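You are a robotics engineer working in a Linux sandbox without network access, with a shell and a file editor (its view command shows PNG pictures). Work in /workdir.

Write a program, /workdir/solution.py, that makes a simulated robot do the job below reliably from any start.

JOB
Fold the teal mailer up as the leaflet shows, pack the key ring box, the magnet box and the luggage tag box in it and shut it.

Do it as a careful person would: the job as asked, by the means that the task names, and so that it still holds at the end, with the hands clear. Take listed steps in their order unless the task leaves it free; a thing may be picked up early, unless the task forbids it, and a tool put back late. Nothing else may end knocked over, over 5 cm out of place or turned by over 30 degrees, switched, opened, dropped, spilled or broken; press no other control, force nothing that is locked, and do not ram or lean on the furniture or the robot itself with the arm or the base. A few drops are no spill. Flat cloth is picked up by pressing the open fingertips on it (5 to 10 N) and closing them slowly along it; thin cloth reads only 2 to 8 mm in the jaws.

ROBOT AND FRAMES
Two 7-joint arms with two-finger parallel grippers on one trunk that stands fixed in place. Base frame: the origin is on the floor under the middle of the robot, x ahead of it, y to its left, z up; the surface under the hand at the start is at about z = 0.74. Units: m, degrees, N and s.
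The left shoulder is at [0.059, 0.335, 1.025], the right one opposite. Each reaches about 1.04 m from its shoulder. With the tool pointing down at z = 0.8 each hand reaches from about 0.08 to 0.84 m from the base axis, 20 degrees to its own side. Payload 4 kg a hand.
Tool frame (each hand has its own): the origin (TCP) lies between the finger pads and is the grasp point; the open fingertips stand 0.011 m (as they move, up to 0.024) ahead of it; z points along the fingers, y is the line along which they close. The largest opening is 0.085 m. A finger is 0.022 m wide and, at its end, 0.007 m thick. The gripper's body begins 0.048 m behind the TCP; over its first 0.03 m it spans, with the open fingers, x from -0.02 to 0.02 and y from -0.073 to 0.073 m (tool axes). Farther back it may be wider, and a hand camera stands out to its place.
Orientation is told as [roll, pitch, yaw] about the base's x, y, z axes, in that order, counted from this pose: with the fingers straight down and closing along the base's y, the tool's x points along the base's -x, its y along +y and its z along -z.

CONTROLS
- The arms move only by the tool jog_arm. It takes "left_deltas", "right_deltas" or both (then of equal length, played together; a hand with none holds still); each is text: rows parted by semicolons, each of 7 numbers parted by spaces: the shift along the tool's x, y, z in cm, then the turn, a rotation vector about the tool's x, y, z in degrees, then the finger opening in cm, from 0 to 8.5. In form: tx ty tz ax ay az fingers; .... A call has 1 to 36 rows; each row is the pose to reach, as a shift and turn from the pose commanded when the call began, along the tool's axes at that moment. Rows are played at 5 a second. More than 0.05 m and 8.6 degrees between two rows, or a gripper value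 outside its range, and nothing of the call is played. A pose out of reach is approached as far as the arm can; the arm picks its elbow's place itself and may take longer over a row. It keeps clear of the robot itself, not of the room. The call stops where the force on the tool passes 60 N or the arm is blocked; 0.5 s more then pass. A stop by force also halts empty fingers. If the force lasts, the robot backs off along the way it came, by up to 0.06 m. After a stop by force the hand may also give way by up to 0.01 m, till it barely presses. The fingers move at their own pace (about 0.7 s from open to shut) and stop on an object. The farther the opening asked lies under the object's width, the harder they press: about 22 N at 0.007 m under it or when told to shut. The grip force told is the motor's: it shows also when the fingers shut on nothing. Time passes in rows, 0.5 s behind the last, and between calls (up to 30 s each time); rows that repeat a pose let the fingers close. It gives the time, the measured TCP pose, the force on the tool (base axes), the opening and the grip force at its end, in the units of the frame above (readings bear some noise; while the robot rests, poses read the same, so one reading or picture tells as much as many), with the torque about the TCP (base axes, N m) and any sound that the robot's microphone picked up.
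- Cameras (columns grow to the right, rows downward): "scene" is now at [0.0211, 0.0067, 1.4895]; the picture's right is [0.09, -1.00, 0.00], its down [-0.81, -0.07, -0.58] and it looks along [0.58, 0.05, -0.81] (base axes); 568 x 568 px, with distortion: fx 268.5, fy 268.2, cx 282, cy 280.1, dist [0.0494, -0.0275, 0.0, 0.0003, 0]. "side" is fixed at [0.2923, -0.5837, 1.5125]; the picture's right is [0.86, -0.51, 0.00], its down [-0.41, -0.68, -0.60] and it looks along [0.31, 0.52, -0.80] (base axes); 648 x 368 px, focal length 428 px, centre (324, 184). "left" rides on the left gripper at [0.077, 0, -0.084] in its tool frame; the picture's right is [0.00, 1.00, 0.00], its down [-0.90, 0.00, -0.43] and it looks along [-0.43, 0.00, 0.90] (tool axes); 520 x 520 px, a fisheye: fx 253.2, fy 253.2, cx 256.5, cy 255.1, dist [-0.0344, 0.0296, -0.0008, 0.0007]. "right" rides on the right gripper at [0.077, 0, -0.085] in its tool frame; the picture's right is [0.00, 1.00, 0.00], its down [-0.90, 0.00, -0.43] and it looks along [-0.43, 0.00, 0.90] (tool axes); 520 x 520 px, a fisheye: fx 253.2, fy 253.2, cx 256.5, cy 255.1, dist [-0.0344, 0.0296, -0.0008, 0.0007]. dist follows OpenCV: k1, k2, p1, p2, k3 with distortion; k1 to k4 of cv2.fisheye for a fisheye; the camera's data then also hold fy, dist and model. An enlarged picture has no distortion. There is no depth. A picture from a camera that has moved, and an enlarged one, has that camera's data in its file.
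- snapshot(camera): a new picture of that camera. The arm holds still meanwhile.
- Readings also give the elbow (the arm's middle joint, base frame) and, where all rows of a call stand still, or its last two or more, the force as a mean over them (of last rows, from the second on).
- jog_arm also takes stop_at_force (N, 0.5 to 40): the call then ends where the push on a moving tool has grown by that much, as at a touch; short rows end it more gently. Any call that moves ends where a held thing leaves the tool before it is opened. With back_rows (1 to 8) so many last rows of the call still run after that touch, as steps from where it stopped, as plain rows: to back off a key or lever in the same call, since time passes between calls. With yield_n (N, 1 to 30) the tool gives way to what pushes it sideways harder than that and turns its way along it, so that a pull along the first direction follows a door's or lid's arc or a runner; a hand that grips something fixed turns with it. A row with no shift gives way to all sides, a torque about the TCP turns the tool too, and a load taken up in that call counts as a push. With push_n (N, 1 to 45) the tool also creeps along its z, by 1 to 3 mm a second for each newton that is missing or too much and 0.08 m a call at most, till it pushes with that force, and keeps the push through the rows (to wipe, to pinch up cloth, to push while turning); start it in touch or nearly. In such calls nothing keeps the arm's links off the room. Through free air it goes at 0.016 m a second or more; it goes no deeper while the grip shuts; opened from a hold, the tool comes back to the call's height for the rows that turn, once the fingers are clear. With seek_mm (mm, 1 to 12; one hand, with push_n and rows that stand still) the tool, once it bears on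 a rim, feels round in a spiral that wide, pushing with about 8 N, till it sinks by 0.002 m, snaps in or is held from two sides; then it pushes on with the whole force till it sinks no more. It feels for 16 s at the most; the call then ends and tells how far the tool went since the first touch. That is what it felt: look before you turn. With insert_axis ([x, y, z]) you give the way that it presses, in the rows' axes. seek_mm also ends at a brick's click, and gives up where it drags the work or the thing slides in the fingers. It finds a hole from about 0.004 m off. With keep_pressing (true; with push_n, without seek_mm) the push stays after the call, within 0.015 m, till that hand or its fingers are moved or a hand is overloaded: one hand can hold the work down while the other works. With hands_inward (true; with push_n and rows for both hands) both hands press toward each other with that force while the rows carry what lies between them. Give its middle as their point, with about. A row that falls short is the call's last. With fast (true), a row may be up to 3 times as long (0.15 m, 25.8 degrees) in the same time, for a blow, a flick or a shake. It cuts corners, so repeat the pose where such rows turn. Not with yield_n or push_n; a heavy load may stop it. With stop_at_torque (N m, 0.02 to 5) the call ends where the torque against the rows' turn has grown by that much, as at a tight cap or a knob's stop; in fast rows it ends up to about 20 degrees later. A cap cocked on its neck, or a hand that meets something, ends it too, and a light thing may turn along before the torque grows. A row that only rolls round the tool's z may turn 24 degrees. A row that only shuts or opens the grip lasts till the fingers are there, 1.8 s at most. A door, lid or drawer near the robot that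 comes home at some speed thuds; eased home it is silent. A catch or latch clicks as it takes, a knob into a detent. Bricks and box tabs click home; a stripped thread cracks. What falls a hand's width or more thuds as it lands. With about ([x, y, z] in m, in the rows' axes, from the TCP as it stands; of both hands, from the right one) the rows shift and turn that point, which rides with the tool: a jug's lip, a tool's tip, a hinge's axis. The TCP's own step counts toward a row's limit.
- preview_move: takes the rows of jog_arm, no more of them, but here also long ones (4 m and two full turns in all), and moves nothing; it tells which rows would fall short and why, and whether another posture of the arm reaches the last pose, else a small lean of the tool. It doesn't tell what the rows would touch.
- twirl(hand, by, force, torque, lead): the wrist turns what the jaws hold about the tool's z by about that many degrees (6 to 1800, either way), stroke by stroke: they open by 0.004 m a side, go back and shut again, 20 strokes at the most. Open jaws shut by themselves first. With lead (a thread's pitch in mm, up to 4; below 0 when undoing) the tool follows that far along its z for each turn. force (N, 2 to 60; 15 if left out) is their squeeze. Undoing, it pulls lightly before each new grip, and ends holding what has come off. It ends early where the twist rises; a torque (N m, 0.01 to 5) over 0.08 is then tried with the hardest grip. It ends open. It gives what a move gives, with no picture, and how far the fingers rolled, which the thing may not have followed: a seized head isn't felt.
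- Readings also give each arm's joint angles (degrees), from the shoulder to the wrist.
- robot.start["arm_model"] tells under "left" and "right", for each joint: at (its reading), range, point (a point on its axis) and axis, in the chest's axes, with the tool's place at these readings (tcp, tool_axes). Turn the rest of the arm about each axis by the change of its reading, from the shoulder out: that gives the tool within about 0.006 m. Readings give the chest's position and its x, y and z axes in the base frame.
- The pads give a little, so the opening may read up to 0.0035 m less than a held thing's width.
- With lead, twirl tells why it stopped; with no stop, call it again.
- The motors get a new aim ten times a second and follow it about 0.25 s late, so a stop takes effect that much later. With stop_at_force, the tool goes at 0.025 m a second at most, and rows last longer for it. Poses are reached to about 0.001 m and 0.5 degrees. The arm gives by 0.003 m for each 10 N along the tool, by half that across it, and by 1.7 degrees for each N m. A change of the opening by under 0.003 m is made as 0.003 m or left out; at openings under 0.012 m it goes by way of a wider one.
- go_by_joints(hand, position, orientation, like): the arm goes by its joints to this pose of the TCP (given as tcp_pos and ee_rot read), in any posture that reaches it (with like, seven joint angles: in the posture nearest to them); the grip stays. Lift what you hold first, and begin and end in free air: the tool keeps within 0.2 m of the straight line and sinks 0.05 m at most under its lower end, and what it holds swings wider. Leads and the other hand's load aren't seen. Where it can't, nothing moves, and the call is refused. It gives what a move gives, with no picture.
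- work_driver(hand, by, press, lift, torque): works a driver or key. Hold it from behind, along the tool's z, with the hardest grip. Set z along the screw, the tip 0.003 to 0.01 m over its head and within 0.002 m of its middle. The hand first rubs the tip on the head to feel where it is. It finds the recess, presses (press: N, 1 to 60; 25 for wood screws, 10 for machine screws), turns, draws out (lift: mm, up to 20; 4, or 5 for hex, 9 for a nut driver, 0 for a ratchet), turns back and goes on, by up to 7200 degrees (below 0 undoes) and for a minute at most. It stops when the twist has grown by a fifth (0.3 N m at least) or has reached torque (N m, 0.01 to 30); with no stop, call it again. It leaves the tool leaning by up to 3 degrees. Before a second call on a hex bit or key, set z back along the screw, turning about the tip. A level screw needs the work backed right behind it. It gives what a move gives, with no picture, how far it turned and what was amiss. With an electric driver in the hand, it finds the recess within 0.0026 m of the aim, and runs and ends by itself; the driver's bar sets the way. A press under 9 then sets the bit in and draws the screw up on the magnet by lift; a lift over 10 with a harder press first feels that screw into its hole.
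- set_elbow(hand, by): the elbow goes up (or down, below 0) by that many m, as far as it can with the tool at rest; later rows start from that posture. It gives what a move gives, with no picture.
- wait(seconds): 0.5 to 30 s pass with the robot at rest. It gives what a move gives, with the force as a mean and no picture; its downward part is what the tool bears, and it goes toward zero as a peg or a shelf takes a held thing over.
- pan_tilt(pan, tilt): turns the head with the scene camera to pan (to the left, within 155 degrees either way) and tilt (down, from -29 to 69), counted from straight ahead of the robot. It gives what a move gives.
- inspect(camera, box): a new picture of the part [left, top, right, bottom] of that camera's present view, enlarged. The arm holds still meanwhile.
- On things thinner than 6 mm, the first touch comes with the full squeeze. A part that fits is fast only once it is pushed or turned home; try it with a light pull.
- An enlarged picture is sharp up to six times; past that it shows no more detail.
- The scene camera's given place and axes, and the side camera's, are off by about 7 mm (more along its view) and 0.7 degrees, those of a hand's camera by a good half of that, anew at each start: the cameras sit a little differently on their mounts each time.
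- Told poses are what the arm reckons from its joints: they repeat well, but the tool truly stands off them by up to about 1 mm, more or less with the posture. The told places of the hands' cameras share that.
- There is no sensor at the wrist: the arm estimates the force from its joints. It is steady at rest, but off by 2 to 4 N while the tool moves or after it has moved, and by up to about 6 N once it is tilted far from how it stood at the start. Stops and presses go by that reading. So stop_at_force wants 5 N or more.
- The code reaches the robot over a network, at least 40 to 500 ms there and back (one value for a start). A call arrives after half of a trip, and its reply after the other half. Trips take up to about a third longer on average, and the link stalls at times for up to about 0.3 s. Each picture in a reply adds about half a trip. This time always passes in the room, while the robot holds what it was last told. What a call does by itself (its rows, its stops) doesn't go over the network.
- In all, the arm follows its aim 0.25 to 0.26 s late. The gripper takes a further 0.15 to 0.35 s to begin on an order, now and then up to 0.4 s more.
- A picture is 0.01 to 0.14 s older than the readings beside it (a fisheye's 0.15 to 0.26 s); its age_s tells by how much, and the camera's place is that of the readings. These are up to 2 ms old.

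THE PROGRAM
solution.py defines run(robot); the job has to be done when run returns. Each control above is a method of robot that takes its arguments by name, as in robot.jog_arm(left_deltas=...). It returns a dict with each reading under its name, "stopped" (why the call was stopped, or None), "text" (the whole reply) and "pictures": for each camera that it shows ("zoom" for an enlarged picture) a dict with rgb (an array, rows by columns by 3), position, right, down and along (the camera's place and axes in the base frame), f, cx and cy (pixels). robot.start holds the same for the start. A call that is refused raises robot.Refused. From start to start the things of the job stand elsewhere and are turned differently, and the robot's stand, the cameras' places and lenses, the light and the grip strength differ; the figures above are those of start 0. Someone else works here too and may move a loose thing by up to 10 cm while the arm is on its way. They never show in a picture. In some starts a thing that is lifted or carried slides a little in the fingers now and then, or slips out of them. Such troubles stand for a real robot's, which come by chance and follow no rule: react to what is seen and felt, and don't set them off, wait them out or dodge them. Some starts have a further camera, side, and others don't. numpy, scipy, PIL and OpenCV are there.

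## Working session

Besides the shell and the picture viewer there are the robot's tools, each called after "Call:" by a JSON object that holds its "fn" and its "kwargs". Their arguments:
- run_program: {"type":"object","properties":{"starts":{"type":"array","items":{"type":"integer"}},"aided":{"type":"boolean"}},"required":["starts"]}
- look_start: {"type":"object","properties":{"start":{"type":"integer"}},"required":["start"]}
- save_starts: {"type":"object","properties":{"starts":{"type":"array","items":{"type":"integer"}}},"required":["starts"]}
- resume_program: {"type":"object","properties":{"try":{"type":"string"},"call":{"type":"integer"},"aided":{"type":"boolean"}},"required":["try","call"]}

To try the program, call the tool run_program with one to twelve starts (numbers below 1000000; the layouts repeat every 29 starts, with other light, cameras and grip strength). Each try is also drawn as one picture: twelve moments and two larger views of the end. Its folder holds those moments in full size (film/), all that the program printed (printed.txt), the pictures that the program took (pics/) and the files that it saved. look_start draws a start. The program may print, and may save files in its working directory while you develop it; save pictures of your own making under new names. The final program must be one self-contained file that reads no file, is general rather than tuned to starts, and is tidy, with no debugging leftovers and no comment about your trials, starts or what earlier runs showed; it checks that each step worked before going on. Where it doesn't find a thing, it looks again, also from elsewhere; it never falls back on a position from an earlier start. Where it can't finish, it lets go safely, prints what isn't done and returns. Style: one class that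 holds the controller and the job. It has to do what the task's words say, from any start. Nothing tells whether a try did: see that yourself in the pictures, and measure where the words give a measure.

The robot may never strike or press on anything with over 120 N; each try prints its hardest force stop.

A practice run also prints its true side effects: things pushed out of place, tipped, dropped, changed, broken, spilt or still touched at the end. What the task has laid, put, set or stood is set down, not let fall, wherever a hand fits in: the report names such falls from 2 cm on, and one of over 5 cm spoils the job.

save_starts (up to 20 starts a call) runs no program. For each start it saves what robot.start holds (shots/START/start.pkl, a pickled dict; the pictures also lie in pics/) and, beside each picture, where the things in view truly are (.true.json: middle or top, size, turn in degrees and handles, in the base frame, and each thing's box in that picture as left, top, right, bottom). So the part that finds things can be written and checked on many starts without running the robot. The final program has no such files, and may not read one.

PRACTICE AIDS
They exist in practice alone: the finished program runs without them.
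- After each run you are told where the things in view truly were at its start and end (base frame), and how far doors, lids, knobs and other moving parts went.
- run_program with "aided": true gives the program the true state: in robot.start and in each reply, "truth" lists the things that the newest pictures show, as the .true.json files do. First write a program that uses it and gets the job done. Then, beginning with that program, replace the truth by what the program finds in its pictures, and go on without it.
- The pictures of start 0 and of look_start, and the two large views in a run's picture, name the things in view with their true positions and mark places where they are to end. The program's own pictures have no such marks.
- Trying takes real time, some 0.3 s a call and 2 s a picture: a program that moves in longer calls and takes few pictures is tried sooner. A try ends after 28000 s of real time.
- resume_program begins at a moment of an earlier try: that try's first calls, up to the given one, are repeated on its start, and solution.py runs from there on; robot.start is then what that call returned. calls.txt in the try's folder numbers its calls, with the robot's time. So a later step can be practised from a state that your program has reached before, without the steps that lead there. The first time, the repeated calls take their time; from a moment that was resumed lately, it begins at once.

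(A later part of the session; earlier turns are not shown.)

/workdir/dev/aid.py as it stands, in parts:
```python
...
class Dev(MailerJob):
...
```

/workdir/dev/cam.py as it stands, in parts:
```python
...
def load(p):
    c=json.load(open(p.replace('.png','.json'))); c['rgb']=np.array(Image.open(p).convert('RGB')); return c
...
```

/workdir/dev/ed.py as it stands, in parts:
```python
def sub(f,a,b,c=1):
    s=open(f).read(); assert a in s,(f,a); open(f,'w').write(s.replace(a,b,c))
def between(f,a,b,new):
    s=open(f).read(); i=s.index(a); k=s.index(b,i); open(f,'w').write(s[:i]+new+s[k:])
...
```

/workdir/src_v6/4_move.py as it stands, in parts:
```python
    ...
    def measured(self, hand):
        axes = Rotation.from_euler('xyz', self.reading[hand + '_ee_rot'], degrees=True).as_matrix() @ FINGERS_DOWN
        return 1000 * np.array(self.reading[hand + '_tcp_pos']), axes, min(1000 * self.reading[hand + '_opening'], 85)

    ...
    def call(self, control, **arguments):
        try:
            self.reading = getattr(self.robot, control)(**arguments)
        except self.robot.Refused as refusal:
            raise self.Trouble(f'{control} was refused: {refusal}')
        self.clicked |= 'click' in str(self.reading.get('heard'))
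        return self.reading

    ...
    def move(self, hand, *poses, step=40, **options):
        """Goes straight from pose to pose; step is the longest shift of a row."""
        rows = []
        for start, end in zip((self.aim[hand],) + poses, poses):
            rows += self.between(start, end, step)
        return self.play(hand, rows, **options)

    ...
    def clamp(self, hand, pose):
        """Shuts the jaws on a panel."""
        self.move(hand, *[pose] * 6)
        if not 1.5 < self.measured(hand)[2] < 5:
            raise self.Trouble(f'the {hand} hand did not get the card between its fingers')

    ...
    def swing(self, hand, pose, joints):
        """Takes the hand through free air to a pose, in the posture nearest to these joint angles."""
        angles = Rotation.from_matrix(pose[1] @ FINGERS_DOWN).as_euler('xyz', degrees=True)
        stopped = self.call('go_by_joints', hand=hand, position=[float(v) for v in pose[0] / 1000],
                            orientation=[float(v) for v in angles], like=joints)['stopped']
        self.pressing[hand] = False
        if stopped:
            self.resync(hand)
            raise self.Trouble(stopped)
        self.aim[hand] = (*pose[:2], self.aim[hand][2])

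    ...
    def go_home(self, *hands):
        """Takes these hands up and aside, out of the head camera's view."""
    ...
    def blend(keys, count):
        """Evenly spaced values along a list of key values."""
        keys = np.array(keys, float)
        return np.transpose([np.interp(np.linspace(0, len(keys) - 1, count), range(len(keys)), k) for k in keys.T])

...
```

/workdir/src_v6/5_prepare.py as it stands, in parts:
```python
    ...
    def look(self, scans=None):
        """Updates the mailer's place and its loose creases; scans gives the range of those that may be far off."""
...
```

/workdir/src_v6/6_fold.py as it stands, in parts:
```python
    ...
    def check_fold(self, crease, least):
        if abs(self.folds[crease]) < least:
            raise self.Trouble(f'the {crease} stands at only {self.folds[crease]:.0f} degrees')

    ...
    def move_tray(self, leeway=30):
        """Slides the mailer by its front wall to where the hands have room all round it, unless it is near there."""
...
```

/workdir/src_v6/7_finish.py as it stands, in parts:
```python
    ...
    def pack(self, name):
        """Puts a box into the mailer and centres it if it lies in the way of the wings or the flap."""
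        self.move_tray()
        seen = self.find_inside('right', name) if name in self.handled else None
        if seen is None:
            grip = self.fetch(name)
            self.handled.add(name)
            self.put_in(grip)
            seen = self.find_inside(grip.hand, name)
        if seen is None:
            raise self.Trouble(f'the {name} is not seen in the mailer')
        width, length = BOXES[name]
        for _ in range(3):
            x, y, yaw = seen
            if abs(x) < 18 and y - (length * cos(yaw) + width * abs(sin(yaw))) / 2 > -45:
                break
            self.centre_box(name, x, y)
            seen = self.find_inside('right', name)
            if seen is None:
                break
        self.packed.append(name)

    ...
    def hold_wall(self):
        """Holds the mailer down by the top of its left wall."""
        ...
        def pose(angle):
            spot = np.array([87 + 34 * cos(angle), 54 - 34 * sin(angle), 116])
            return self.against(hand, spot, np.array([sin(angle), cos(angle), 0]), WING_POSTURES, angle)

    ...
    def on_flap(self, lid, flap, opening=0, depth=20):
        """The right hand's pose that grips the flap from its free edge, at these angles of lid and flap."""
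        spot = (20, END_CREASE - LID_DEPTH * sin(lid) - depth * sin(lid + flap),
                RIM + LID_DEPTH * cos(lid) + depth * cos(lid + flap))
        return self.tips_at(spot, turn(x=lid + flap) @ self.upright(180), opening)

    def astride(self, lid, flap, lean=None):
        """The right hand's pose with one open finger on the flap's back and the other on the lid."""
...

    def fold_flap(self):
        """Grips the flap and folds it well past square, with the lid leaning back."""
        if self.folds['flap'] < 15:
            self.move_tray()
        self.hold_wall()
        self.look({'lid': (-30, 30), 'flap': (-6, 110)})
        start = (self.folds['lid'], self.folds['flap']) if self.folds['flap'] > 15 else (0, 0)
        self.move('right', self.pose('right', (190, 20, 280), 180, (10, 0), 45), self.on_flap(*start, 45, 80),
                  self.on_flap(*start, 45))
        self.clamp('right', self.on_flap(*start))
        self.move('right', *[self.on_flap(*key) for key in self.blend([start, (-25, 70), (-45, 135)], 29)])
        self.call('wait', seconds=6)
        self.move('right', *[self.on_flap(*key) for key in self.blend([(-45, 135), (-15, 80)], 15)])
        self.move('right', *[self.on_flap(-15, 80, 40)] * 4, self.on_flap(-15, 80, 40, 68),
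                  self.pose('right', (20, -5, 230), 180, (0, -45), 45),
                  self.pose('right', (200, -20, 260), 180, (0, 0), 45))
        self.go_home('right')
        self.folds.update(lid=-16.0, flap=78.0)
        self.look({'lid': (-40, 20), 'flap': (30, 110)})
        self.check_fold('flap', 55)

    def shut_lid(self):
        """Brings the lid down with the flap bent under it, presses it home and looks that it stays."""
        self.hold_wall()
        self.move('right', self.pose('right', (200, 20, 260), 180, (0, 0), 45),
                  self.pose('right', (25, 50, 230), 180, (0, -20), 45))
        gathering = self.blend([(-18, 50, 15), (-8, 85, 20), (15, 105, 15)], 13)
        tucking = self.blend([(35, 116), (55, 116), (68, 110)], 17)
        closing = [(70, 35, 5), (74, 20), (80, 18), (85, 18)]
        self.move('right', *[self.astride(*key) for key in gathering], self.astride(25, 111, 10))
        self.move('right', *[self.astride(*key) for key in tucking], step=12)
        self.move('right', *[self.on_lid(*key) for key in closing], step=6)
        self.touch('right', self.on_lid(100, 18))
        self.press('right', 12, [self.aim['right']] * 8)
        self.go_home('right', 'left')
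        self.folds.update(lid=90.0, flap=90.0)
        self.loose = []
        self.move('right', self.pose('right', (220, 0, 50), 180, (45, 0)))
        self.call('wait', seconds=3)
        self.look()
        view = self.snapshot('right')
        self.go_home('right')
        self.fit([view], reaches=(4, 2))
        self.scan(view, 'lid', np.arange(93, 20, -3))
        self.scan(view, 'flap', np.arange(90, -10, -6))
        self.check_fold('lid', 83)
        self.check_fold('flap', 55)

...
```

```bash
cd /workdir && sed -n 200,300p src/2_see.py; cat src/6_fold.py | sed -n 1,260p; cat dev/x3.py; cat lg.sh sh.sh
```

```text
            gaps = [np.sum((self.project(view, self.rim(self.eye(view))[0][chosen]) - pixels) * normals, 1)
                    for view, chosen, pixels, normals in matches]
            gaps = np.concatenate(gaps)
            return np.r_[np.sign(gaps) * np.sqrt(np.log1p((4 * gaps / reach) ** 2)), (values - expected) / leeway]

        values = np.r_[self.place, [self.folds[c] for c in creases], [v for c in cameras for v in self.mounts[c]]]
        expected = np.r_[values[:3 + len(creases)], np.zeros(6 * len(cameras))]
        leeway = np.r_[10, 10, 5, [10] * len(creases), [4, 4, 4, 0.4, 0.4, 0.4] * len(cameras)]
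        for reach in reaches:
            matches = []
            for view in views:
                chosen, pixels, normals = self.contour(view)
                offsets, fall = self.find_edges(view['teal'], pixels, normals, reach)
                pixels = pixels + offsets[:, None] * normals
                good = (fall > 0.03) & (self.sample(view['is_teal'], pixels - 2.5 * normals) > 0.5)
                matches.append((view, chosen[good], pixels[good], normals[good]))
            values = least_squares(misses, values, x_scale=leeway, max_nfev=8).x
            assign(values)

    def outlines(self):
        """Each panel's corners in the base frame."""
        return [np.c_[outline, np.full(len(outline), 1.5)] @ rotation.T + shift
                for (_, _, _, outline), rotation, shift in zip(self.panels.values(), *self.frames())]

    def drawn(self, view):
        """The pixels that the card's faces should fill; its cut edges are left out."""
        mask, eye = np.zeros(view['teal'].shape, np.uint8), self.eye(view)
        for corners in self.outlines():
            cv2.fillPoly(mask, [np.int32(16 * self.project(view, corners))], 1, shift=4)
        points, outward, facing = self.rim(eye)
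        cut = self.rim_is_cut & (np.sum(unit(eye - points) * outward, 1) > 0.35)
        cut &= self.card_ahead(eye, points - 1.5 * facing) < 3
        along = 3 * np.cross(outward, facing)
        strips = np.stack([points - along, points + along, points + along - 2 * facing, points - along - 2 * facing], 1)
        for strip in np.int32(16 * self.project(view, strips[cut] - 0.5 * facing[cut, None])):
            cv2.fillConvexPoly(mask, strip, 0, shift=4)
        return mask > 0

    def agreement(self, view):
        """The share of the model's contour, where no arm hides it, that lies on an edge of the teal."""
        _, pixels, normals = self.contour(view)
        fall = self.find_edges(view['teal'], pixels, normals, 2)[1]
        on_edge = (fall > 0.03) & (self.sample(view['is_teal'], pixels - 3.5 * normals) > 0.5)
        return on_edge.sum() / max(np.sum(on_edge | (self.sample(view['arms'], pixels) < 0.5)), 40)

    def scan(self, view, crease, angles):
        """Sets a crease to the angle that the view bears out best."""
        scores = []
        for angle in angles:
            self.folds[crease] = angle
            scores.append(view['evidence'][self.drawn(view)].sum())
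        self.folds[crease] = float(angles[np.argmax(scores)])

    def search(self, view, yaws, cell=4):
        """Sets the model to the place on the table where its shape covers the teal best."""
        xs, ys = np.arange(-100.0, 1150, cell), np.arange(-900.0, 900, cell)
        evidence = np.nan_to_num(self.from_above(view, 'evidence', xs, ys))
        eye, best, size = self.eye(view), (-np.inf, self.place), 800 // cell + 1
        for yaw in yaws:
            self.place = np.r_[self.place[:2], yaw]
            shape = np.zeros((size, size), np.float32)
            for corners in self.outlines():
                shadow = eye + (corners - eye) * (TABLE - eye[2]) / (corners[:, 2:] - eye[2])
                cv2.fillPoly(shape, [np.int32(np.round((shadow[:, 1::-1] - self.place[1::-1]) / cell) + size // 2)], 1)
            scores = cv2.filter2D(evidence, -1, shape)
            row, column = np.unravel_index(np.argmax(scores), scores.shape)
            if scores[row, column] > best[0]:
                best = scores[row, column], np.array([xs[row], ys[column], yaw])
        self.place = best[1]

    # ------------------------------------------------------------------ folding

    @staticmethod
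    def on_arc(length, angle, lean, up):
        """Where a finger meets a rising panel: at its edge, that far up the finger, or with the tip on its face."""
        if angle + lean > 90:
            length, up = length - up, 0
        return dict(y=-length * cos(angle) - 1.5 * sin(angle), z=1.5 + length * sin(angle) - 1.5 * cos(angle),
                    lean=lean, up=up)

    def pusher(self, origin, heading, opening=0, face=1, sign=1):
        """Poses for pushing with the fingers' narrow side, in a crease's frame whose y runs across the crease."""
        frame = turn(z=heading)

        def pose(y, z, lean=0, up=0, roll=0, yaw=0, finger=0):
            beside = sign * finger * (opening / 2 + 3)
            axes = frame @ turn(z=sign * yaw) @ turn(x=lean) @ turn(y=sign * roll) @ self.upright(90 * face)
            return self.tips_at(np.array([*origin, 0]) + frame @ [beside, y, z], axes, opening,
                                (11 * face, beside * face, -up))
        return pose

    def raise_flat(self, hand, origin, heading, length, angle, lean_at, push, climb):
        """Lifts a flat panel's edge by friction, pressing on it with each finger in turn, and swings it up.

        The crease runs through origin, and heading is the bearing of its frame. The panel, of this length, is
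        swung to angle; lean_at gives the hand's lean on the way. push is the force on the edge and climb
        the height to which the first finger lifts it.
        """
        sign, frame, opening = SIDE[hand], turn(z=heading), 40
        pose, roll = self.pusher(origin, heading, opening, sign=sign), np.degrees(np.arcsin(climb / (opening + 12)))
        inward = self.axes @ frame[:, 1]

        def felt(finger, up=0):
            return (self.tips_now(hand, (11, sign * finger * (opening / 2 + 3), -up)) - [*origin, 0]) @ frame

        self.move(hand, pose(-length - 10, 80, yaw=-4, finger=-1), pose(-length - 7, 6, yaw=-4, finger=-1))
        self.move(hand, pose(-length - 7, -4, yaw=-4, finger=-1), step=2, stop_at_force=5)
        low = max(felt(0)[2], -1.5)
        self.move(hand, pose(-length - 1, low, yaw=-4, finger=-1), step=2)
        self.press(hand, push, [self.aim[hand]] * 6, inward)
        y = felt(-1)[1]
        self.press(hand, push, [pose(y, low + climb * t, roll=roll * t, yaw=-4, finger=-1)
                                for t in np.linspace(0, 1, 7)[1:]], inward)
        y = felt(-1)[1]
        self.press(hand, push, [pose(y, low + climb, roll=roll, yaw=yaw, finger=-1) for yaw in (-2, 0, 2, 4)], inward)
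        first = np.degrees((climb - 2) / length)
        gap = felt(1, climb - 2)[1] + length * cos(first) + 1.5 * sin(first)
        if abs(gap) > 6:
            raise self.Trouble('the finger lost the edge')
        pose = self.pusher(origin + gap * frame[:2, 1], heading, opening, sign=sign)
        rows = [pose(**self.on_arc(length, first + 20 * t, lean_at(first + 20 * t) * t, climb - 2 + (14 - climb) * t),
                     roll=roll * (1 - t), yaw=4 * (1 - t), finger=1) for t in np.linspace(0, 1, 11)[1:]]
        rows += [pose(**self.on_arc(length, a, lean_at(a), 12))
                 for a in np.linspace(first + 20, angle, int((angle - first - 20) / 4) + 2)[1:]]
        self.move(hand, *rows)
        return rows

    def check_fold(self, crease, least):
        if abs(self.folds[crease]) < least:
            raise self.Trouble(f'the {crease} stands at only {self.folds[crease]:.0f} degrees')

    def crease_back(self):
        """Breaks the back crease by lifting the floor against the held back wall."""
        self.look({'back wall': (-60, 60)})
        if abs(self.folds['back wall']) < 12:
            self.hold('left', lambda z: self.pose('left', (20, 83, z), 90, (30, 0)), 30, hover=70)
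            self.move('right', self.pose('right', (200, -60, 140), 90, opening=40))
            rows = self.raise_flat('right', (0, END_CREASE), 0, 166.2, 68,
                                   lambda a: np.clip((a - 10) / 3, 0, 15), 6, 12)
            self.move('right', *rows[:-15:-1], self.pose('right', (0, -150, 60), 90, opening=40))
            self.go_home('right')
            self.rise('left', 50)
            self.move('left', self.pose('left', (20, 20, 100), 90, (30, 0)))
            self.folds['back wall'] = -25
            self.look({'back wall': (-60, 60)})
            self.check_fold('back wall', 12)

    def crease_front(self):
        """Breaks the front crease while the left hand holds the floor down."""
        self.look({'front wall': (0, 75)})
        if self.folds['front wall'] < 24:
            self.hold('left', lambda z: self.pose('left', (15, 0, z), 90, (30, 0)), 35, hover=70)
            self.move('right', self.pose('right', (200, -60, 140), 90, opening=40))
            self.raise_flat('right', (0, -END_CREASE), 0, 63.2, 80, lambda a: 8, 8, 9)
            self.move('right', self.pose('right', (0, -135, 50), 90, opening=40))
            self.go_home('right')
            self.folds['front wall'] = 40
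            self.look({'front wall': (0, 75)})
            self.check_fold('front wall', 24)
        self.go_home('left')

    def overfold(self, crease, sweep, first, most, least, wanted, ears=()):
        """Folds a crease well past square until it springs back no farther than to the least angle."""
        angle = first
        for seconds in (6, 12, 25):
            sweep(angle, seconds)
            self.folds.update({crease: wanted, **dict.fromkeys(ears, -21.0)})
            self.look({crease: (30, 125), **dict.fromkeys(ears, (-45, 10))})
            if self.folds[crease] >= least:
                return
            angle = min(angle + (wanted - self.folds[crease]) / 0.8, most)
        self.check_fold(crease, least - 10)

    def hold_side_panel(self):
        """Holds the blank down by its left side panel, out of the walls' way."""
        if not self.pressing['left']:
            self.move('left', self.pose('left', (200, 0, 200), 100, opening=64))
        self.hold('left', lambda z: self.pose('left', (172, 0, z), 0, (24, 0), 64), 38, leeway=10)

    def sweep_back_wall(self, angle, seconds):
        """Pushes the back wall over to an angle from behind and keeps it there for a while."""
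        pose, start = self.pusher((-30, END_CREASE), 180), max(self.folds['back wall'] - 12, 8)

        def behind(length, a, up=0, lean=None):
            lean = np.clip(0.36 * a - 13, -8, 25) if lean is None else lean
            return pose(**self.on_arc(length, a, lean, up), roll=-30)

        entry = behind(226, start, 15)
        raised = [behind(218.8, a, 15) for a in np.linspace(start, 122, int((122 - start) / 4) + 2)]
        lowered = [behind(190, 122), behind(55, 122)]
        over = [behind(55, a, lean=25 - 0.4 * (a - 122)) for a in np.linspace(122, angle, 10)]
        self.move('right', self.pose('right', (200, 130, 270), 240), (entry[0] + 70 * UP, *entry[1:]), entry, *raised)
        self.move('right', *lowered, step=15)
        self.move('right', *over, step=4)
        self.call('wait', seconds=seconds + 4)
        leave = behind(226, 66, 15)
        self.move('right', *over[::-2], *lowered[::-1], *[behind(218.8, a, 15) for a in range(120, 66, -6)], leave,
                  (leave[0] + 50 * UP, *leave[1:]), step=20)
        self.go_home('right')

    def sweep_front_wall(self, angle, seconds):
        """Pushes the front wall over to an angle and keeps it there for a while."""
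        pose, start = self.pusher((-35, -END_CREASE), 0, face=-1), min(self.folds['front wall'], 60) - 16
        entry = pose(**self.on_arc(70, start, 6, 10))
        rows = [pose(**self.on_arc(63.2, a, 6, 10)) for a in np.linspace(start, angle, int((angle - start) / 4))]
        outside = self.pose('right', (-35, -130, 90), 270)
        self.move('right', self.pose('right', (150, -100, 200), 240), outside, entry)
        self.move('right', *rows, step=5)
        self.call('wait', seconds=seconds + 4)
        self.move('right', *rows[:8:-2], outside, step=20)
        self.go_home('right')

    def stand_wall(self, crease, sweep):
        self.hold_side_panel()
        self.look({crease: (9, 110)})
        if self.folds[crease] < 80:
            self.overfold(crease, sweep, 158, 164, 80, 88, [f'{hand} {crease.split()[0]} ear' for hand in HANDS])

    def move_tray(self, leeway=30):
        """Slides the mailer by its front wall to where the hands have room all round it, unless it is near there."""
        station = np.array([min(self.far - 190, 490), STATION_Y, SQUARE])

        def aside(opening):
            return self.pose('right', (150, -70, 200), 180, opening=opening)

        def astride(z, opening):
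            return self.pose('right', (25, -END_CREASE, z), 180, opening=opening)

        for _ in range(4):
            self.go_home(*HANDS)
            self.look()
            if np.linalg.norm((self.place - station) * [1, 1, 3]) < leeway:
                return
            self.move('right', aside(45), astride(110, 45))
            if self.look() > 8:
                continue
            self.move('right', astride(40, 45))
            self.clamp('right', astride(40, 0))
            self.place = station.copy()
            self.move('right', astride(40, 0), step=8)
            self.move('right', *[astride(40, 30)] * 4, astride(120, 30), aside(30))
        raise self.Trouble('the mailer does not follow the hand')

    def hold_floor(self, hand):
        if not self.pressing[hand]:
            self.move_tray()
            self.move(hand, self.pose(hand, (150, -40, 170), 230, (13, 0)))
        self.hold(hand, lambda z: self.pose(hand, (26, -8, z), 270, (10, -6)), 30)

    def leave_floor(self, hand):
        self.rise(hand, 110)
        self.move(hand, self.pose(hand, (190, -40, 170), 230, (13, 0)))
        self.go_home(hand)

    def fold_ear(self, hand, end):
        """Folds an ear of the front or back wall inward, across the floor's side."""
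        crease, sign = f'{hand} {end} ear', 1 if end == 'back' else -1

        def pose(angle):
            inside, outside = max(angle, 0), min(angle, 0)
            spot = np.array([95 + 31 * cos(inside) - 37 * (1 - cos(outside)),
                             sign * (END_CREASE - 31 * sin(inside) - 46.5 * sin(outside)), 0])
            return self.against(hand, spot, np.array([sin(inside), sign * cos(inside), 0]), EAR_POSTURES[end], angle, 7)

        def sweep(angle, seconds):
            rows = [pose(a) for a in np.linspace(-60, angle, 37)]
            place, axes, _ = rows[0]
            self.swing(hand, self.flipped_pose(hand), FLIPPED_JOINTS)
            self.move(hand, *[(place + self.axes @ [SIDE[hand] * x, 10 * sign, z], axes, 0)
                              for x, z in ((70, 110), (40, 30))], rows[0])
            self.move(hand, *rows, step=8)
            self.call('wait', seconds=seconds)
            self.move(hand, *rows[:19:-1], self.pose(hand, (170, 0, 40), 200, (40, 0)), step=12)
            self.move(hand, self.flipped_pose(hand))
            self.swing(hand, self.home_pose(hand), HOME_JOINTS)

        self.hold_floor(OTHER[hand])
        self.look({crease: (-45, 110)})
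        if self.folds[crease] < 84:
            self.overfold(crease, sweep, 156, 166, 84, 92)

    def crease_side(self, hand):
        """Breaks a side wall's crease, so that a finger fits under it later."""
        crease = f'{hand} outer wall'
        self.hold_floor(OTHER[hand])
        self.look({crease: (0, 75)})
        if self.folds[crease] < 27:
            self.raise_flat(hand, (SIDE_CREASE * SIDE[hand], 0), 90 * SIDE[hand], 129.8, 88, lambda a: 20, 6, 12)
            self.move(hand, self.pose(hand, (240, 0, 130), 180, (10, 0), 40))
            self.go_home(hand)
            self.folds[crease] = 45
            self.look({crease: (0, 75)})
            self.check_fold(crease, 27)

    def square_walls(self):
        """Pushes the front and back walls upright again, which lowers their ears under the side walls' tops."""
        def before(y, z):
            return self.pose('right', (70, y, z), 270, (25, -6), offset=(-11, 0, 0))

        def behind(y, z):
            return self.pose('right', (45 + 0.4 * (z - 205), y, z), 180, (20, 0))

        self.hold_floor('left')
        for _ in range(2):
            behind_lid = 88 + 219 * cos(self.folds['back wall'])
            for crease, pose, start, end, z in (('front wall', before, -85, -49.5, 52),
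                                                ('back wall', behind, behind_lid, 58, 205)):
                if self.folds[crease] < 82:
                    self.move('right', self.pose('right', (200, start, z + 90), 225, (15, 0)), pose(start, z + 50),
                              pose(start, z))
                    self.move('right', pose(end, z), step=5)
                    self.call('wait', seconds=3)
                    self.move('right', pose(start, z), pose(start, z + 50), step=15)
                    self.go_home('right')
                    self.folds[crease] = 86
                    self.look({crease: (66, 96)})

    def roll_side(self, hand):
        """Stands a side wall up, rolls its inner half over the ears and presses its tab home with the palm."""
        def pose(x, z, lean, opening=60, face=6.3, up=0, bow=0):
            contact = (11, opening / 2 + face, -up)
            return self.pose(hand, (x, -17 + 36 * bow, z), 270, (lean, -4 - 31 * bow), opening, contact)

        def standing(angle):
            length, up = (119.8, 0) if angle > 70 else (129.8, 10)
            x = SIDE_CREASE + length * cos(angle) + 1.5 * sin(angle)
            return pose(x, 1.5 + length * sin(angle), 20, face=9, up=up)

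        def tipping(angle):

DROPS = {'key ring box': [(400, -240, 2, 90), (150, 0, 5, 0), (40, -3, 70, 8)], 'magnet box': [(380, -235, 2, -90)], 'luggage tag box': []}
def put_in(s, grip):
    name, hand = grip[:2]
    if not DROPS[name]: return MailerJob.put_in(s, grip)
    x, y, h, yaw = DROPS[name].pop(0); box = s.boxes[name]
    over = lambda x, y, height, yaw=0: s.carried(s.point(SIDE[hand] * x, y, 0), height, s.place[2] + 270 + yaw)
    if x > 300:
        s.move(hand, s.carried(box, 25, grip.camera), s.carried([310, -335 * SIDE[hand]], 25, 90 * SIDE[hand])); s.set_down([310, -335 * SIDE[hand]], 90 * SIDE[hand])
        s.drag_box(hand, np.array([310, -335 * SIDE[hand]]), [245, -345 * SIDE[hand]], (30, 0))
    else:
        s.move(hand, s.carried(box, 25, grip.camera), s.carried(box, 30, 110 * SIDE[hand]), over(210, -20, 30), step=30)
        if x < 140: s.move(hand, over(170, y, 80))
        s.move(hand, over(x, y, h + 10, yaw), over(x, y, h, yaw))
        s.jaws(hand, 70); s.carrying = None
    s.snapshot('scene'); s.log(' DROPPED', name, s.inside())
    raise s.Trouble('test drop')
Dev.put_in = put_in
#!/bin/bash
# lg.sh RUN : flagged lines and the end
for r in "$@"; do for d in /workdir/runs/${r}_*; do echo "## $(basename $d)"; grep "^!!\|^END" $d/log.txt | cut -c1-${W:-230}; done; done
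#!/bin/bash
# sh.sh RUN FROMSTEP : log from a step on, compact
sed -n "/^== $2 /,\$p" /workdir/runs/$1*/log.txt | grep -v "^!! CRASH\|^  File\|^    [a-zA-Z^~ ]*[a-zA-Z^~]" | sed 's/stopped in row/stop/; s/(\(left\|right\) hand): the force on the tool changed by as.*//' | cut -c1-${W:-200}
```

```bash
cd /workdir && sed -n 1,50p src/3_boxes.py; grep -h " table" runs/059_*/log.txt runs/063*/log.txt | cut -c1-40; python3 - <<'E'
import pickle,glob,numpy as np
np.set_printoptions(suppress=True,precision=0,linewidth=200)
for f in glob.glob('runs/063*/state_03.pkl')+sorted(glob.glob('runs/059*/state_28.pkl'))[:4]:
    s=pickle.load(open(f,'rb')); print(f,s['far'],s['place'],s['n'],[ (p.min(0),p.max(0)) for p in s['prints']][:2])
print(s['folds'],s['loose'],s['pressing'],s['aim']['left'][2],s['aim']['right'][2])
E
ls shots | head -30
```

```text
    # ------------------------------------------------------------------ the table and the boxes

    def survey_table(self):
        """Finds the table's front and left edges and the leaflet, whose print is teal too."""
        view = self.overview
        xs, ys = np.arange(170.0, 1300, 2), np.arange(-600.0, 800, 2)
        rgb = self.from_above(view, 'rgb', xs, ys)
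        blue = np.clip(rgb[:120, np.abs(ys) < 400, 2], 0, 0.75)
        self.edge = xs[3 + np.argmax(np.nanmedian(blue[6:] - blue[:-6], axis=1))]
        self.far = self.edge + 450
        grey = rgb[(xs > self.edge + 60) & (xs < self.edge + 300)].mean(2)
        dip = np.nan_to_num(grey[:, :-14] - grey[:, 14:])
        self.left_edge = ys[14 + np.argmax(np.median(dip, axis=0) * (ys[14:] > 450))]
        printed = (self.from_above(view, 'is_teal', xs, ys) > 0.5) & (xs[:, None] > self.far)
        printed &= ~(self.from_above(dict(view, card=np.float32(self.drawn(view))), 'card', xs, ys) > 0)
        count, patches = cv2.connectedComponents(
            cv2.morphologyEx(np.uint8(printed), cv2.MORPH_OPEN, np.ones((7, 7), np.uint8)))
        self.prints = []
        for patch in range(1, count):
            grown = cv2.dilate(np.uint8(patches == patch), np.ones((7, 7), np.uint8))
            hull = cv2.convexHull(cv2.findNonZero(grown))[:, 0]
            self.prints.append(np.c_[xs[hull[:, 1]], ys[hull[:, 0]], np.full(len(hull), TABLE)])

    @staticmethod
    def label(name, across, along):
        """The colours of a box's top at these places on it."""
        (width, length), (card, bands, spots) = BOXES[name], LABELS[name]
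        colours = np.broadcast_to(np.float32(card), (*across.shape, 3))
        inset = np.minimum(0.4 * width - abs(across), along + 0.14 * length)
        layers = [(np.minimum(inset, top - along), colour) for top, colour in bands]
        layers += [(radius - np.hypot(across - x, along - y), (118, 114, 110)) for x, y, radius in spots]
        for reach, line in ((0.4, 0.245), (0.24, 0.385)):
            layers.append((np.minimum(reach * width - abs(across), 1.8 - abs(along + line * length)),
                           0.65 * np.float32(card)))
        for depth, colour in layers:
            share = np.clip(0.5 + depth / 3, 0, 1)[..., None]
            colours = colours * (1 - share) + share * colour
        return np.float32(colours / 100)

    def search_box(self, view, name, xs, ys, height=BOX_HEIGHT):
        """The places (x, y, yaw) on a level grid that look most like the box's top, best first."""
        rgb = np.nan_to_num(self.from_above(view, 'rgb', xs, ys, height))
        cell, (width, length) = xs[1] - xs[0], BOXES[name]
        half = int(50 / cell)
        dx, dy = np.mgrid[-half:half + 1, -half:half + 1] * cell
        grey, square = rgb.mean(2), (rgb ** 2).mean(2)
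        best, best_yaw = np.zeros((2, len(xs), len(ys)))
        for yaw in range(0, 360, 10):
            across, along = dx * cos(yaw) + dy * sin(yaw), dy * cos(yaw) - dx * sin(yaw)
== 0 survey the table (call 0)
 table 292.0 742.0 582.0 {'scene': array
== 0 survey the table (call 0)
 table 296.0 746.0 580.0 {'scene': array
== 0 survey the table (call 0)
 table 246.0 696.0 532.0 {'scene': array
== 0 survey the table (call 0)
 table 200.0 650.0 686.0 {'scene': array
== 0 survey the table (call 0)
 table 248.0 698.0 684.0 {'scene': array
== 0 survey the table (call 0)
 table 298.0 748.0 684.0 {'scene': array
== 0 survey the table (call 0)
 table 196.0 646.0 582.0 {'scene': array
== 0 survey the table (call 0)
 table 200.0 650.0 532.0 {'scene': array
== 0 survey the table (call 0)
 table 202.0 652.0 580.0 {'scene': array
== 0 survey the table (call 0)
 table 200.0 650.0 686.0 {'scene': array
== 0 survey the table (call 0)
 table 292.0 742.0 730.0 {'scene': array
== 0 survey the table (call 0)
 table 248.0 698.0 630.0 {'scene': array
== 0 survey the table (call 0)
 table 246.0 696.0 580.0 {'scene': array
runs/063_start25/state_03.pkl 696.0 [336.  -1. -97.] 35 [(array([ 692., -356.,  740.]), array([ 782., -206.,  740.])), (array([ 712., -196.,  740.]), array([822., -86., 740.]))]
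runs/059_start32/state_28.pkl 742.0 [500. -49. -89.] 510 [(array([ 756., -236.,  740.]), array([864., -96., 740.])), (array([782., -82., 740.]), array([888.,  30., 740.]))]
runs/059_start33/state_28.pkl 746.0 [503. -51. -90.] 531 [(array([ 780., -276.,  740.]), array([ 892., -138.,  740.])), (array([ 780., -120.,  740.]), array([882.,  -4., 740.]))]
runs/059_start34/state_28.pkl 696.0 [507. -55. -94.] 522 [(array([ 712., -254.,  740.]), array([ 816., -110.,  740.])), (array([738., -96., 740.]), array([842.,  16., 740.]))]
runs/059_start35/state_28.pkl 650.0 [477. -52. -89.] 517 [(array([ 706., -144.,  740.]), array([796., -12., 740.])), (array([710.,  10., 740.]), array([806., 120., 740.]))]
{'floor': 0.0, 'front wall': 90.0, 'back wall': 90.0, 'lid': np.float64(-14.964841406587409), 'flap': np.float64(77.00220975122564), 'left front ear': 90.0, 'left back ear': 90.0, 'left wing': np.float64(90.0), 'left outer wall': 90.0, 'left wall top': 90.0, 'left inner wall': 90.0, 'right front ear': 90.0, 'right back ear': 90.0, 'right wing': np.float64(91.76986151935014), 'right outer wall': 90.0, 'right wall top': 90.0, 'right inner wall': 90.0} ['lid', 'right wing', 'left wing', 'flap'] {'left': True, 'right': False} 60 45
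0
1
10
11
12
13
14
15
16
17
18
19
2
3
4
5
6
7
8
9
```

View /workdir/start0/pics/000_side.png

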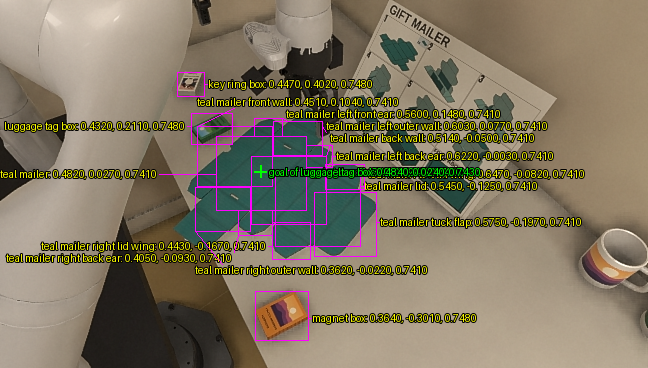

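```bash
cd /workdir && PYTHONPATH=dev python3 - <<'E'
from ed import *
sub(N,"""        self.hold_wall()
        self.move('right', self.pose('right', (200, 20, 260), 180, (0, 0), 45),
                  self.pose('right', (25, 50, 230), 180, (0, -20), 45))
        gathering = self.blend([(-18, 50, 15), (-8, 85, 20), (15, 105, 15)], 13)
        tucking = self.blend([(35, 116), (55, 116), (68, 110)], 17)
        closing = [(70, 35, 5), (74, 20), (80, 18), (85, 18)]
        self.move('right', *[self.astride(*key) for key in gathering], self.astride(25, 111, 10))
        self.move('right', *[self.astride(*key) for key in tucking], step=12)
""","""        self.hold_wall()
        self.look({'lid': (-40, 92)})
        lid = min(self.folds['lid'], 20)
        gathering = self.blend([(lid, 40, 0), (lid, 118, -9), (35, 116, -9)], 17)
        tucking = self.blend([(35, 116), (55, 116), (68, 110)], 17)
        closing = [(70, 35, 5), (74, 20), (80, 18), (85, 18)]
        self.move('right', self.pose('right', (200, 20, 260), 180, (0, 0), 45),
                  self.pose('right', (25, 50, 230), 180, (0, 0), 45))
        self.move('right', *[self.astride(*key) for key in gathering], step=12)
        self.move('right', *[self.astride(*key) for key in tucking], step=12)
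""")
sub(M,"""        stopped = self.call('go_by_joints', hand=hand, position=[float(v) for v in pose[0] / 1000],
                            orientation=[float(v) for v in angles], like=joints)['stopped']
        self.pressing[hand] = False
""","""        for _ in range(3):
            stopped = self.call('go_by_joints', hand=hand, position=[float(v) for v in pose[0] / 1000],
                                orientation=[float(v) for v in angles], like=joints)['stopped']
            if not stopped or 'held thing' not in stopped:
                break
        self.pressing[hand] = False
""")
between(N,"    def fold_flap(self):","    def shut_lid(self):",'''    def fold_flap(self):
        """Grips the flap and folds it well past square, with the lid leaning back."""
        if self.folds['flap'] < 15:
            self.move_tray()
        self.hold_wall()
        self.look({'lid': (-30, 30), 'flap': (-6, 110)})
        if self.folds['flap'] > 65:
            return
        start = (self.folds['lid'], self.folds['flap']) if self.folds['flap'] > 15 else (0, 0)
        self.move('right', self.pose('right', (190, 20, 280), 180, (10, 0), 45), self.on_flap(*start, 45, 80),
                  self.on_flap(*start, 45))
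        self.clamp('right', self.on_flap(*start))
        self.move('right', *[self.on_flap(*key) for key in self.blend([start, (-25, 70), (-45, 135)], 29)])
        self.call('wait', seconds=6)
        self.move('right', *[self.on_flap(*key) for key in self.blend([(-45, 135), (-15, 80)], 15)])
        self.move('right', *[self.on_flap(-15, 80, 40)] * 4, self.on_flap(-15, 80, 40, 68),
                  self.pose('right', (20, -5, 230), 180, (0, -45), 45),
                  self.pose('right', (200, -20, 260), 180, (0, 0), 45))
        self.folds.update(lid=-16.0, flap=78.0)
        self.go_home('right')
        self.look({'lid': (-40, 20), 'flap': (30, 110)})
        self.check_fold('flap', 55)

''')
E
grep -n "def fold_flap" -A26 src/7_finish.py | tail -8; grep -c "def shut_lid" src/7_finish.py
python3 - <<'E'
import pickle,numpy as np,os
a=pickle.load(open('/workdir/runs/063_start25/state_03.pkl','rb')); b=pickle.load(open('/workdir/runs/059_start32/state_28.pkl','rb'))
for k in ('folds','loose','pressing','packed','handled'): a[k]=b[k]
a['place']=np.array([504.,-60,-86]); a['index']=28; a['n']=570; a['aim']=None
pickle.dump(a,open('/workdir/runs/061_start25/state_28.pkl','wb'))
E
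cat > dev/x4.py <<'E'

_run = Dev.run
def _run2(s):
    global STATE
    st = _pk.loads(_b64.b64decode(STATE))
    if st['aim'] is None:
        st['aim'] = {'left': (*s.measured('left')[:2], 60), 'right': (*s.measured('right')[:2], 45)}
        STATE = _b64.b64encode(_pk.dumps(st))
    _run(s)
Dev.run = _run2
E
cat dev/x4.py > dev/x5.py; echo "Dev.chunk = 2" >> dev/x5.py
python3 mk.py run=061_start25 step=28 trust=0 extra=dev/x5.py
```

```text
174-        self.go_home('right')
175-        self.look({'lid': (-40, 20), 'flap': (30, 110)})
176-        self.check_fold('flap', 55)
177-
178-    def shut_lid(self):
179-        """Brings the lid down with the flap bent under it, presses it home and looks that it stays."""
180-        self.hold_wall()
181-        self.look({'lid': (-40, 92)})
1
resume call 570
```

Call:
{"fn": "resume_program", "kwargs": {"try": "061_start25", "call": 570, "aided": true}}

```text
start 25: the program ran to its end; ended at 1368 s after 65 calls; force stops 0; side effects: none; picture: runs/064_start25/film.png
truly, at the start (base frame, m): teal mailer middle [0.337, 0.0, 0.741], turned -97.0 degrees; key ring box middle [0.573, 0.168, 0.748], turned -6.0 degrees; teal mailer inside top [0.341, -0.001, 0.743], turned -97.0 degrees; magnet box middle [0.389, -0.388, 0.748], turned 44.0 degrees; luggage tag box middle [0.48, 0.339, 0.748], turned 74.0 degrees; teal mailer right back ear middle [0.404, -0.127, 0.741], turned to 0.0 degrees (shut 90.0, open 0.0); teal mailer right lid wing middle [0.487, -0.129, 0.741], turned to 0.0 degrees (shut 90.0, open 0.0); teal mailer left inner wall middle [0.36, 0.197, 0.741], turned to -0.0 degrees (shut 90.0, open 0.0); teal mailer back wall middle [0.419, -0.01, 0.741], turned to -0.0 degrees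 (shut 90.0, open 0.0); teal mailer lid middle [0.5, -0.02, 0.741], turned to -0.0 degrees (shut 90.0, open 0.0); teal mailer right outer wall middle [0.321, -0.129, 0.741], turned to -0.0 degrees (shut 90.0, open 0.0); teal mailer right wall top middle [0.317, -0.164, 0.741], turned to -0.0 degrees (shut 90.0, open 0.0); teal mailer left wall top middle [0.356, 0.163, 0.741], turned to -0.0 degrees (shut 90.0, open 0.0); teal mailer right inner wall middle [0.313, -0.198, 0.741], turned to -0.0 degrees (shut 90.0, open 0.0); teal mailer left back ear middle [0.431, 0.107, 0.741], turned to 0.0 degrees (shut 90.0, open 0.0); teal mailer tuck flap middle [0.577, -0.029, 0.741], turned to -0.0 degrees (shut 90.0, open 0.0)
truly, at the end (base frame, m): teal mailer middle [0.505, -0.062, 0.741], turned -86.0 degrees; key ring box middle [0.506, -0.062, 0.751], turned -86.0 degrees; teal mailer inside top [0.509, -0.062, 0.743], turned -86.0 degrees; magnet box middle [0.508, -0.062, 0.767], turned 94.0 degrees; luggage tag box middle [0.503, -0.063, 0.783], turned -87.0 degrees; teal mailer right wall top middle [0.511, -0.157, 0.804], turned to 94.3 degrees (shut 90.0, open 0.0); teal mailer right front ear middle [0.482, -0.159, 0.772], turned to 89.4 degrees (shut 90.0, open 0.0); teal mailer right outer wall middle [0.511, -0.161, 0.773], turned to 89.6 degrees (shut 90.0, open 0.0); teal mailer right lid wing middle [0.512, -0.149, 0.779], turned to 89.0 degrees (shut 90.0, open 0.0); teal mailer right inner wall middle [0.511, -0.153, 0.773], turned to 85.1 degrees (shut 90.0, open 0.0); teal mailer right back ear middle [0.539, -0.155, 0.771], turned to 89.5 degrees (shut 90.0, open 0.0); teal mailer lid middle [0.505, -0.062, 0.802], turned to 91.3 degrees (shut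 90.0, open 0.0); teal mailer front wall middle [0.453, -0.065, 0.773], turned to 89.2 degrees (shut 90.0, open 0.0); teal mailer tuck flap middle [0.456, -0.065, 0.772], turned to 88.3 degrees (shut 90.0, open 0.0); teal mailer left wall top middle [0.499, 0.033, 0.804], turned to 93.7 degrees (shut 90.0, open 0.0)
truly, parts that move: teal mailer right back ear turns from 90 (shut) to 0 (open) degrees: 0 at the start, -54 to 147.9 on the way, 89.5 at the end; teal mailer right lid wing turns from 90 (shut) to 0 (open) degrees: 0 at the start, 0 to 151.1 on the way, 89 at the end; teal mailer left inner wall turns from 90 (shut) to 0 (open) degrees: -0 at the start, -0.1 to 109.4 on the way, 85.6 at the end; teal mailer back wall turns from 90 (shut) to 0 (open) degrees: -0 at the start, -0 to 155.1 on the way, 91.2 at the end; teal mailer lid turns from 90 (shut) to 0 (open) degrees: -0 at the start, -40.5 to 91.5 on the way, 91.3 at the end; teal mailer right outer wall turns from 90 (shut) to 0 (open) degrees: -0 at the start, -0 to 90.4 on the way, 89.6 at the end; teal mailer right wall top turns from 90 (shut) to 0 (open) degrees: -0 at the start, -0 to 94.4 on the way, 94.3 at the end; teal mailer left wall top turns from 90 (shut) to 0 (open) degrees: -0 at the start, -0.6 to 98.2 on the way, 93.7 at the end
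```

```bash
cd /workdir && grep -v "^   [0-9]" runs/064_start25/log.txt | sed 's/ bw=[0-9]*//; s/ fw=.* lw=/ lw=/; s/ rbe=.* rw=/ rw=/' | cut -c1-170
```

```text
== 28 shut the lid (call 570)
 look 571 x1 [504. -60. -86.] err [-0.6 -1.2  0.8] q 0.93 {} tilt 0 | f=81 lw=90 l=-17 rw=89
 @ 573 l [-98.   6. 103.] F [ 0. -1. -1.] [-2. -2.  2.] [505. -62. -86.] f=81 lw=90 l=-18 rw=89
 @ 574 l [-128.   -0.  118.] F [ 1. -2. -0.] [-1.  0.  0.] [505. -62. -86.] f=81 lw=90 l=-18 rw=89
 look 575 x1 [505. -62. -86.] err [-2.1  0.5 -0.1] q 0.87 {} tilt 0 | f=81 lw=90 l=-18 rw=89
 @ 576 l [-101.   -1.   69.] F [1. 0. 0.] [-1. -1.  1.] [505. -62. -86.] f=81 lw=90 l=-18 rw=89
 look 579 x1 [505. -62. -86.] err [-1.9 -0.  -0. ] q 0.92 {} tilt 0 | f=81 lw=90 l=-18 rwt=94 rw=89
 look 580 x1 [505. -62. -86.] err [-0.5 -0.6 -0.1] q 0.94 {'l': (-15, -18)} tilt 0 | f=81 lw=90 l=-18 rwt=94 rw=89
 @ 581 r [ 245. -109.  300.] F [-3.  2. 24.] [-0.  0.  1.] [505. -62. -86.] f=81 lw=90 l=-18 rwt=94
 @ 582 r [222. -45. 280.] F [-3.  2. 24.] [-2. -3.  2.] [505. -62. -86.] f=81 lw=90 l=-18 rwt=94
 @ 583 r [201.  19. 260.] F [-3.  2. 25.] [-1. -1.  2.] [505. -62. -86.] f=81 lw=90 l=-18 rw=89
 @ 584 r [131.  31. 249.] F [-2.  3. 24.] [-1. -2.  2.] [505. -62. -86.] f=81 lw=90 l=-18 rw=89
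 @ 585 r [ 61.  43. 237.] F [-3.  3. 24.] [ 1. -0.  2.] [505. -62. -86.] f=81 lw=90 l=-18 rw=89
 @ 586 r [ 25.  49. 230.] F [-3.  3. 24.] [-1. -2.  2.] [505. -62. -86.] f=81 lw=90 l=-18 rw=89
 @ 587 r [ 25.  68. 217.] F [-3.  4. 26.] [-2. -1.  3.] [505. -62. -86.] f=81 lw=90 l=-18 rw=89
 @ 588 r [ 25.  86. 202.] F [-3.  4. 26.] [-2. -1.  2.] [505. -62. -86.] f=81 lw=90 l=-18 rw=89
 @ 589 r [ 25.  88. 193.] F [-3.  4. 25.] [-1. -0.  0.] [505. -62. -86.] f=81 lw=90 l=-18 rw=89
 @ 590 r [ 25.  76. 183.] F [-3.  4. 25.] [-0.  0.  3.] [505. -62. -86.] f=81 lw=90 l=-18 rw=89
 @ 591 r [ 25.  69. 170.] F [-3.  4. 25.] [-1. -2.  2.] [505. -62. -86.] f=91 lw=90 l=-17 rw=89
 @ 592 r [ 25.  67. 159.] F [-3.  4. 26.] [ 2. -1.  5.] [505. -62. -86.] f=106 lw=90 l=-17 rw=89
 @ 593 r [ 25.  57. 152.] F [-3.  3. 25.] [-0.  0.  3.] [505. -62. -86.] f=113 lw=90 l=-12 rw=89
 @ 594 r [ 25.  38. 146.] F [-3.  4. 25.] [-0. -0.  3.] [505. -62. -86.] f=113 lw=90 l=-6 rwt=94 rw=89
 @ 595 r [ 24.  20. 137.] F [-3.  4. 25.] [ 1. -0.  3.] [505. -62. -86.] f=112 lw=90 l=6 rwt=94 rw=89
 @ 596 r [ 25.   6. 125.] F [-3.  4. 25.] [3. 1. 6.] [505. -62. -86.] f=112 lbe=90 lfe=90 liw=86 low=90 lwt=94 lw=90 l=20 rwt=94 rw=89
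 @ 597 r [ 25.  -1. 118.] F [-3.  4. 25.] [ 1. -0.  8.] [505. -62. -86.] f=111 lbe=90 lfe=90 liw=86 low=90 lwt=94 lw=90 l=29 rwt=94 rw=89
 @ 598 r [ 25.  -3. 115.] F [-3.  3. 25.] [1. 0. 5.] [505. -62. -86.] f=112 lbe=90 lfe=90 liw=86 low=90 lwt=94 lw=90 l=32 rwt=94 rw=89
 @ 599 r [ 25.  -7. 109.] F [-3.  3. 25.] [1. 1. 4.] [505. -62. -86.] f=113 lw=90 l=38 rwt=94 rw=89
 @ 600 r [ 25. -10. 104.] F [-3.  4. 25.] [ 1. -1.  4.] [505. -62. -86.] f=113 lw=90 l=43 rwt=94 rw=89
 @ 601 r [ 25. -14.  98.] F [-3.  3. 25.] [ 1. -3.  4.] [505. -62. -86.] f=113 lw=90 l=48 rwt=94 rw=89
 @ 602 r [ 25. -16.  94.] F [-2.  3. 25.] [ 1. -0.  5.] [505. -62. -86.] f=112 lw=90 l=52 rwt=94 rw=89
 @ 603 r [ 25. -19.  90.] F [-3.  4. 25.] [ 2. -0.  6.] [505. -62. -86.] f=111 lw=90 l=56 rwt=94 rw=89
 @ 604 r [ 25. -20.  86.] F [-3.  3. 25.] [ 0. -2.  4.] [505. -62. -86.] f=110 lw=90 l=59 rwt=94 rw=89
 @ 605 r [ 25. -23.  82.] F [-3.  4. 25.] [ 0. -1.  5.] [505. -62. -86.] f=108 lw=90 l=62 rwt=94 rw=89
 @ 606 r [ 24. -23.  80.] F [-2.  3. 25.] [ 0. -2.  5.] [505. -62. -86.] f=108 lw=90 l=64 rwt=94 rw=89
 @ 608 r [ 25. -28.  85.] F [-3.  3. 25.] [ 0. -2.  5.] [505. -62. -86.] f=106 lw=90 l=65 rwt=94 rw=89
 @ 609 r [ 25. -35.  88.] F [-3.  3. 25.] [ 2. -0.  3.] [505. -62. -86.] f=105 lw=90 l=68 rwt=94 rw=89
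 @ 610 r [ 25. -47.  88.] F [-3.  3. 25.] [1. 1. 4.] [505. -62. -86.] f=103 lw=90 l=72 rwt=94 rw=89
 @ 611 r [ 25. -51.  81.] F [-3.  3. 25.] [ 2. -2.  4.] [505. -62. -86.] f=100 lw=90 l=78 rwt=94 rw=89
 @ 612 r [ 25. -52.  74.] F [-3.  3. 25.] [-1.  0.  4.] [505. -62. -86.] f=96 lw=90 l=83 rwt=94 rw=89
 @ 615 r [ 25. -51. 125.] F [-2.  3. 25.] [-2. -1.  0.] [505. -62. -86.] f=88 lw=90 l=91 rwt=94
 @ 616 r [ 24. -50. 196.] F [-3.  3. 25.] [-1. -0. -0.] [505. -62. -86.] f=88 lw=90 l=91 rwt=94
 @ 617 r [ 24. -49. 232.] F [-3.  3. 25.] [-0.  0.  1.] [505. -62. -86.] f=88 lw=90 l=91 rw=89
 @ 620 l [-102.   -1.  135.] F [ 1. -0. -0.] [-1. -2.  2.] [505. -62. -86.] f=88 lw=90 l=91 rwt=94
 @ 621 l [-101.   -1.  207.] F [ 1. -1. -1.] [ 0. -1.  1.] [505. -62. -86.] f=88 lw=90 l=91 rwt=94
 @ 622 l [-101.   -1.  244.] F [ 1. -1. -2.] [-2. -2.  2.] [505. -62. -86.] f=88 lw=90 l=91 rwt=94
 @ 624 r [ 255. -134.  256.] F [ 1. -0. -1.] [-2. -0. -1.] [505. -62. -86.] f=88 fw=89 lwt=94 l=91 rw=89
 @ 625 r [244. -96. 195.] F [ 0. -0. -0.] [-2. -1.  1.] [505. -62. -86.] f=88 fw=89 lwt=94 l=91 rw=89
 @ 626 r [235. -58. 137.] F [-0.  0.  0.] [-1. -1.  1.] [505. -62. -86.] f=88 fw=89 l=91 rw=89
 @ 627 r [225. -19.  79.] F [ 0.  1. -1.] [-2. -0.  2.] [505. -62. -86.] f=88 fw=89 l=91 rw=89
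 @ 628 r [219.  -0.  51.] F [ 1.  1. -1.] [-1.  1.  3.] [505. -62. -86.] f=88 fw=89 l=91 rw=89
 look 630 x1 [505. -62. -86.] err [-2.4  0.1 -0.2] q 0.94 {} tilt 0 | f=88 lw=90 l=91 rw=89
 @ 632 r [221.   3. 128.] F [ 2.  1. -1.] [ 0. -1.  1.] [505. -62. -86.] f=88 fw=89 l=91 rw=89
 @ 633 r [220.   3. 204.] F [ 2.  1. -1.] [-1. -2. -0.] [505. -62. -86.] f=88 fw=89 l=91 rw=89
 @ 634 r [220.   3. 243.] F [ 2.  1. -0.] [0. 0. 0.] [505. -62. -86.] f=88 fw=89 l=91 rw=89
 note shut lid 93.0
 note shut flap 90.0
END f=88 lw=90 l=91 rw=89 {'krb': [0, 1, 11, 0, 0], 'mb': [0, 3, 27, 0, 0], 'ltb': [1, -2, 43, -1, 0]} sim 1368 s real 143 calls 635
```

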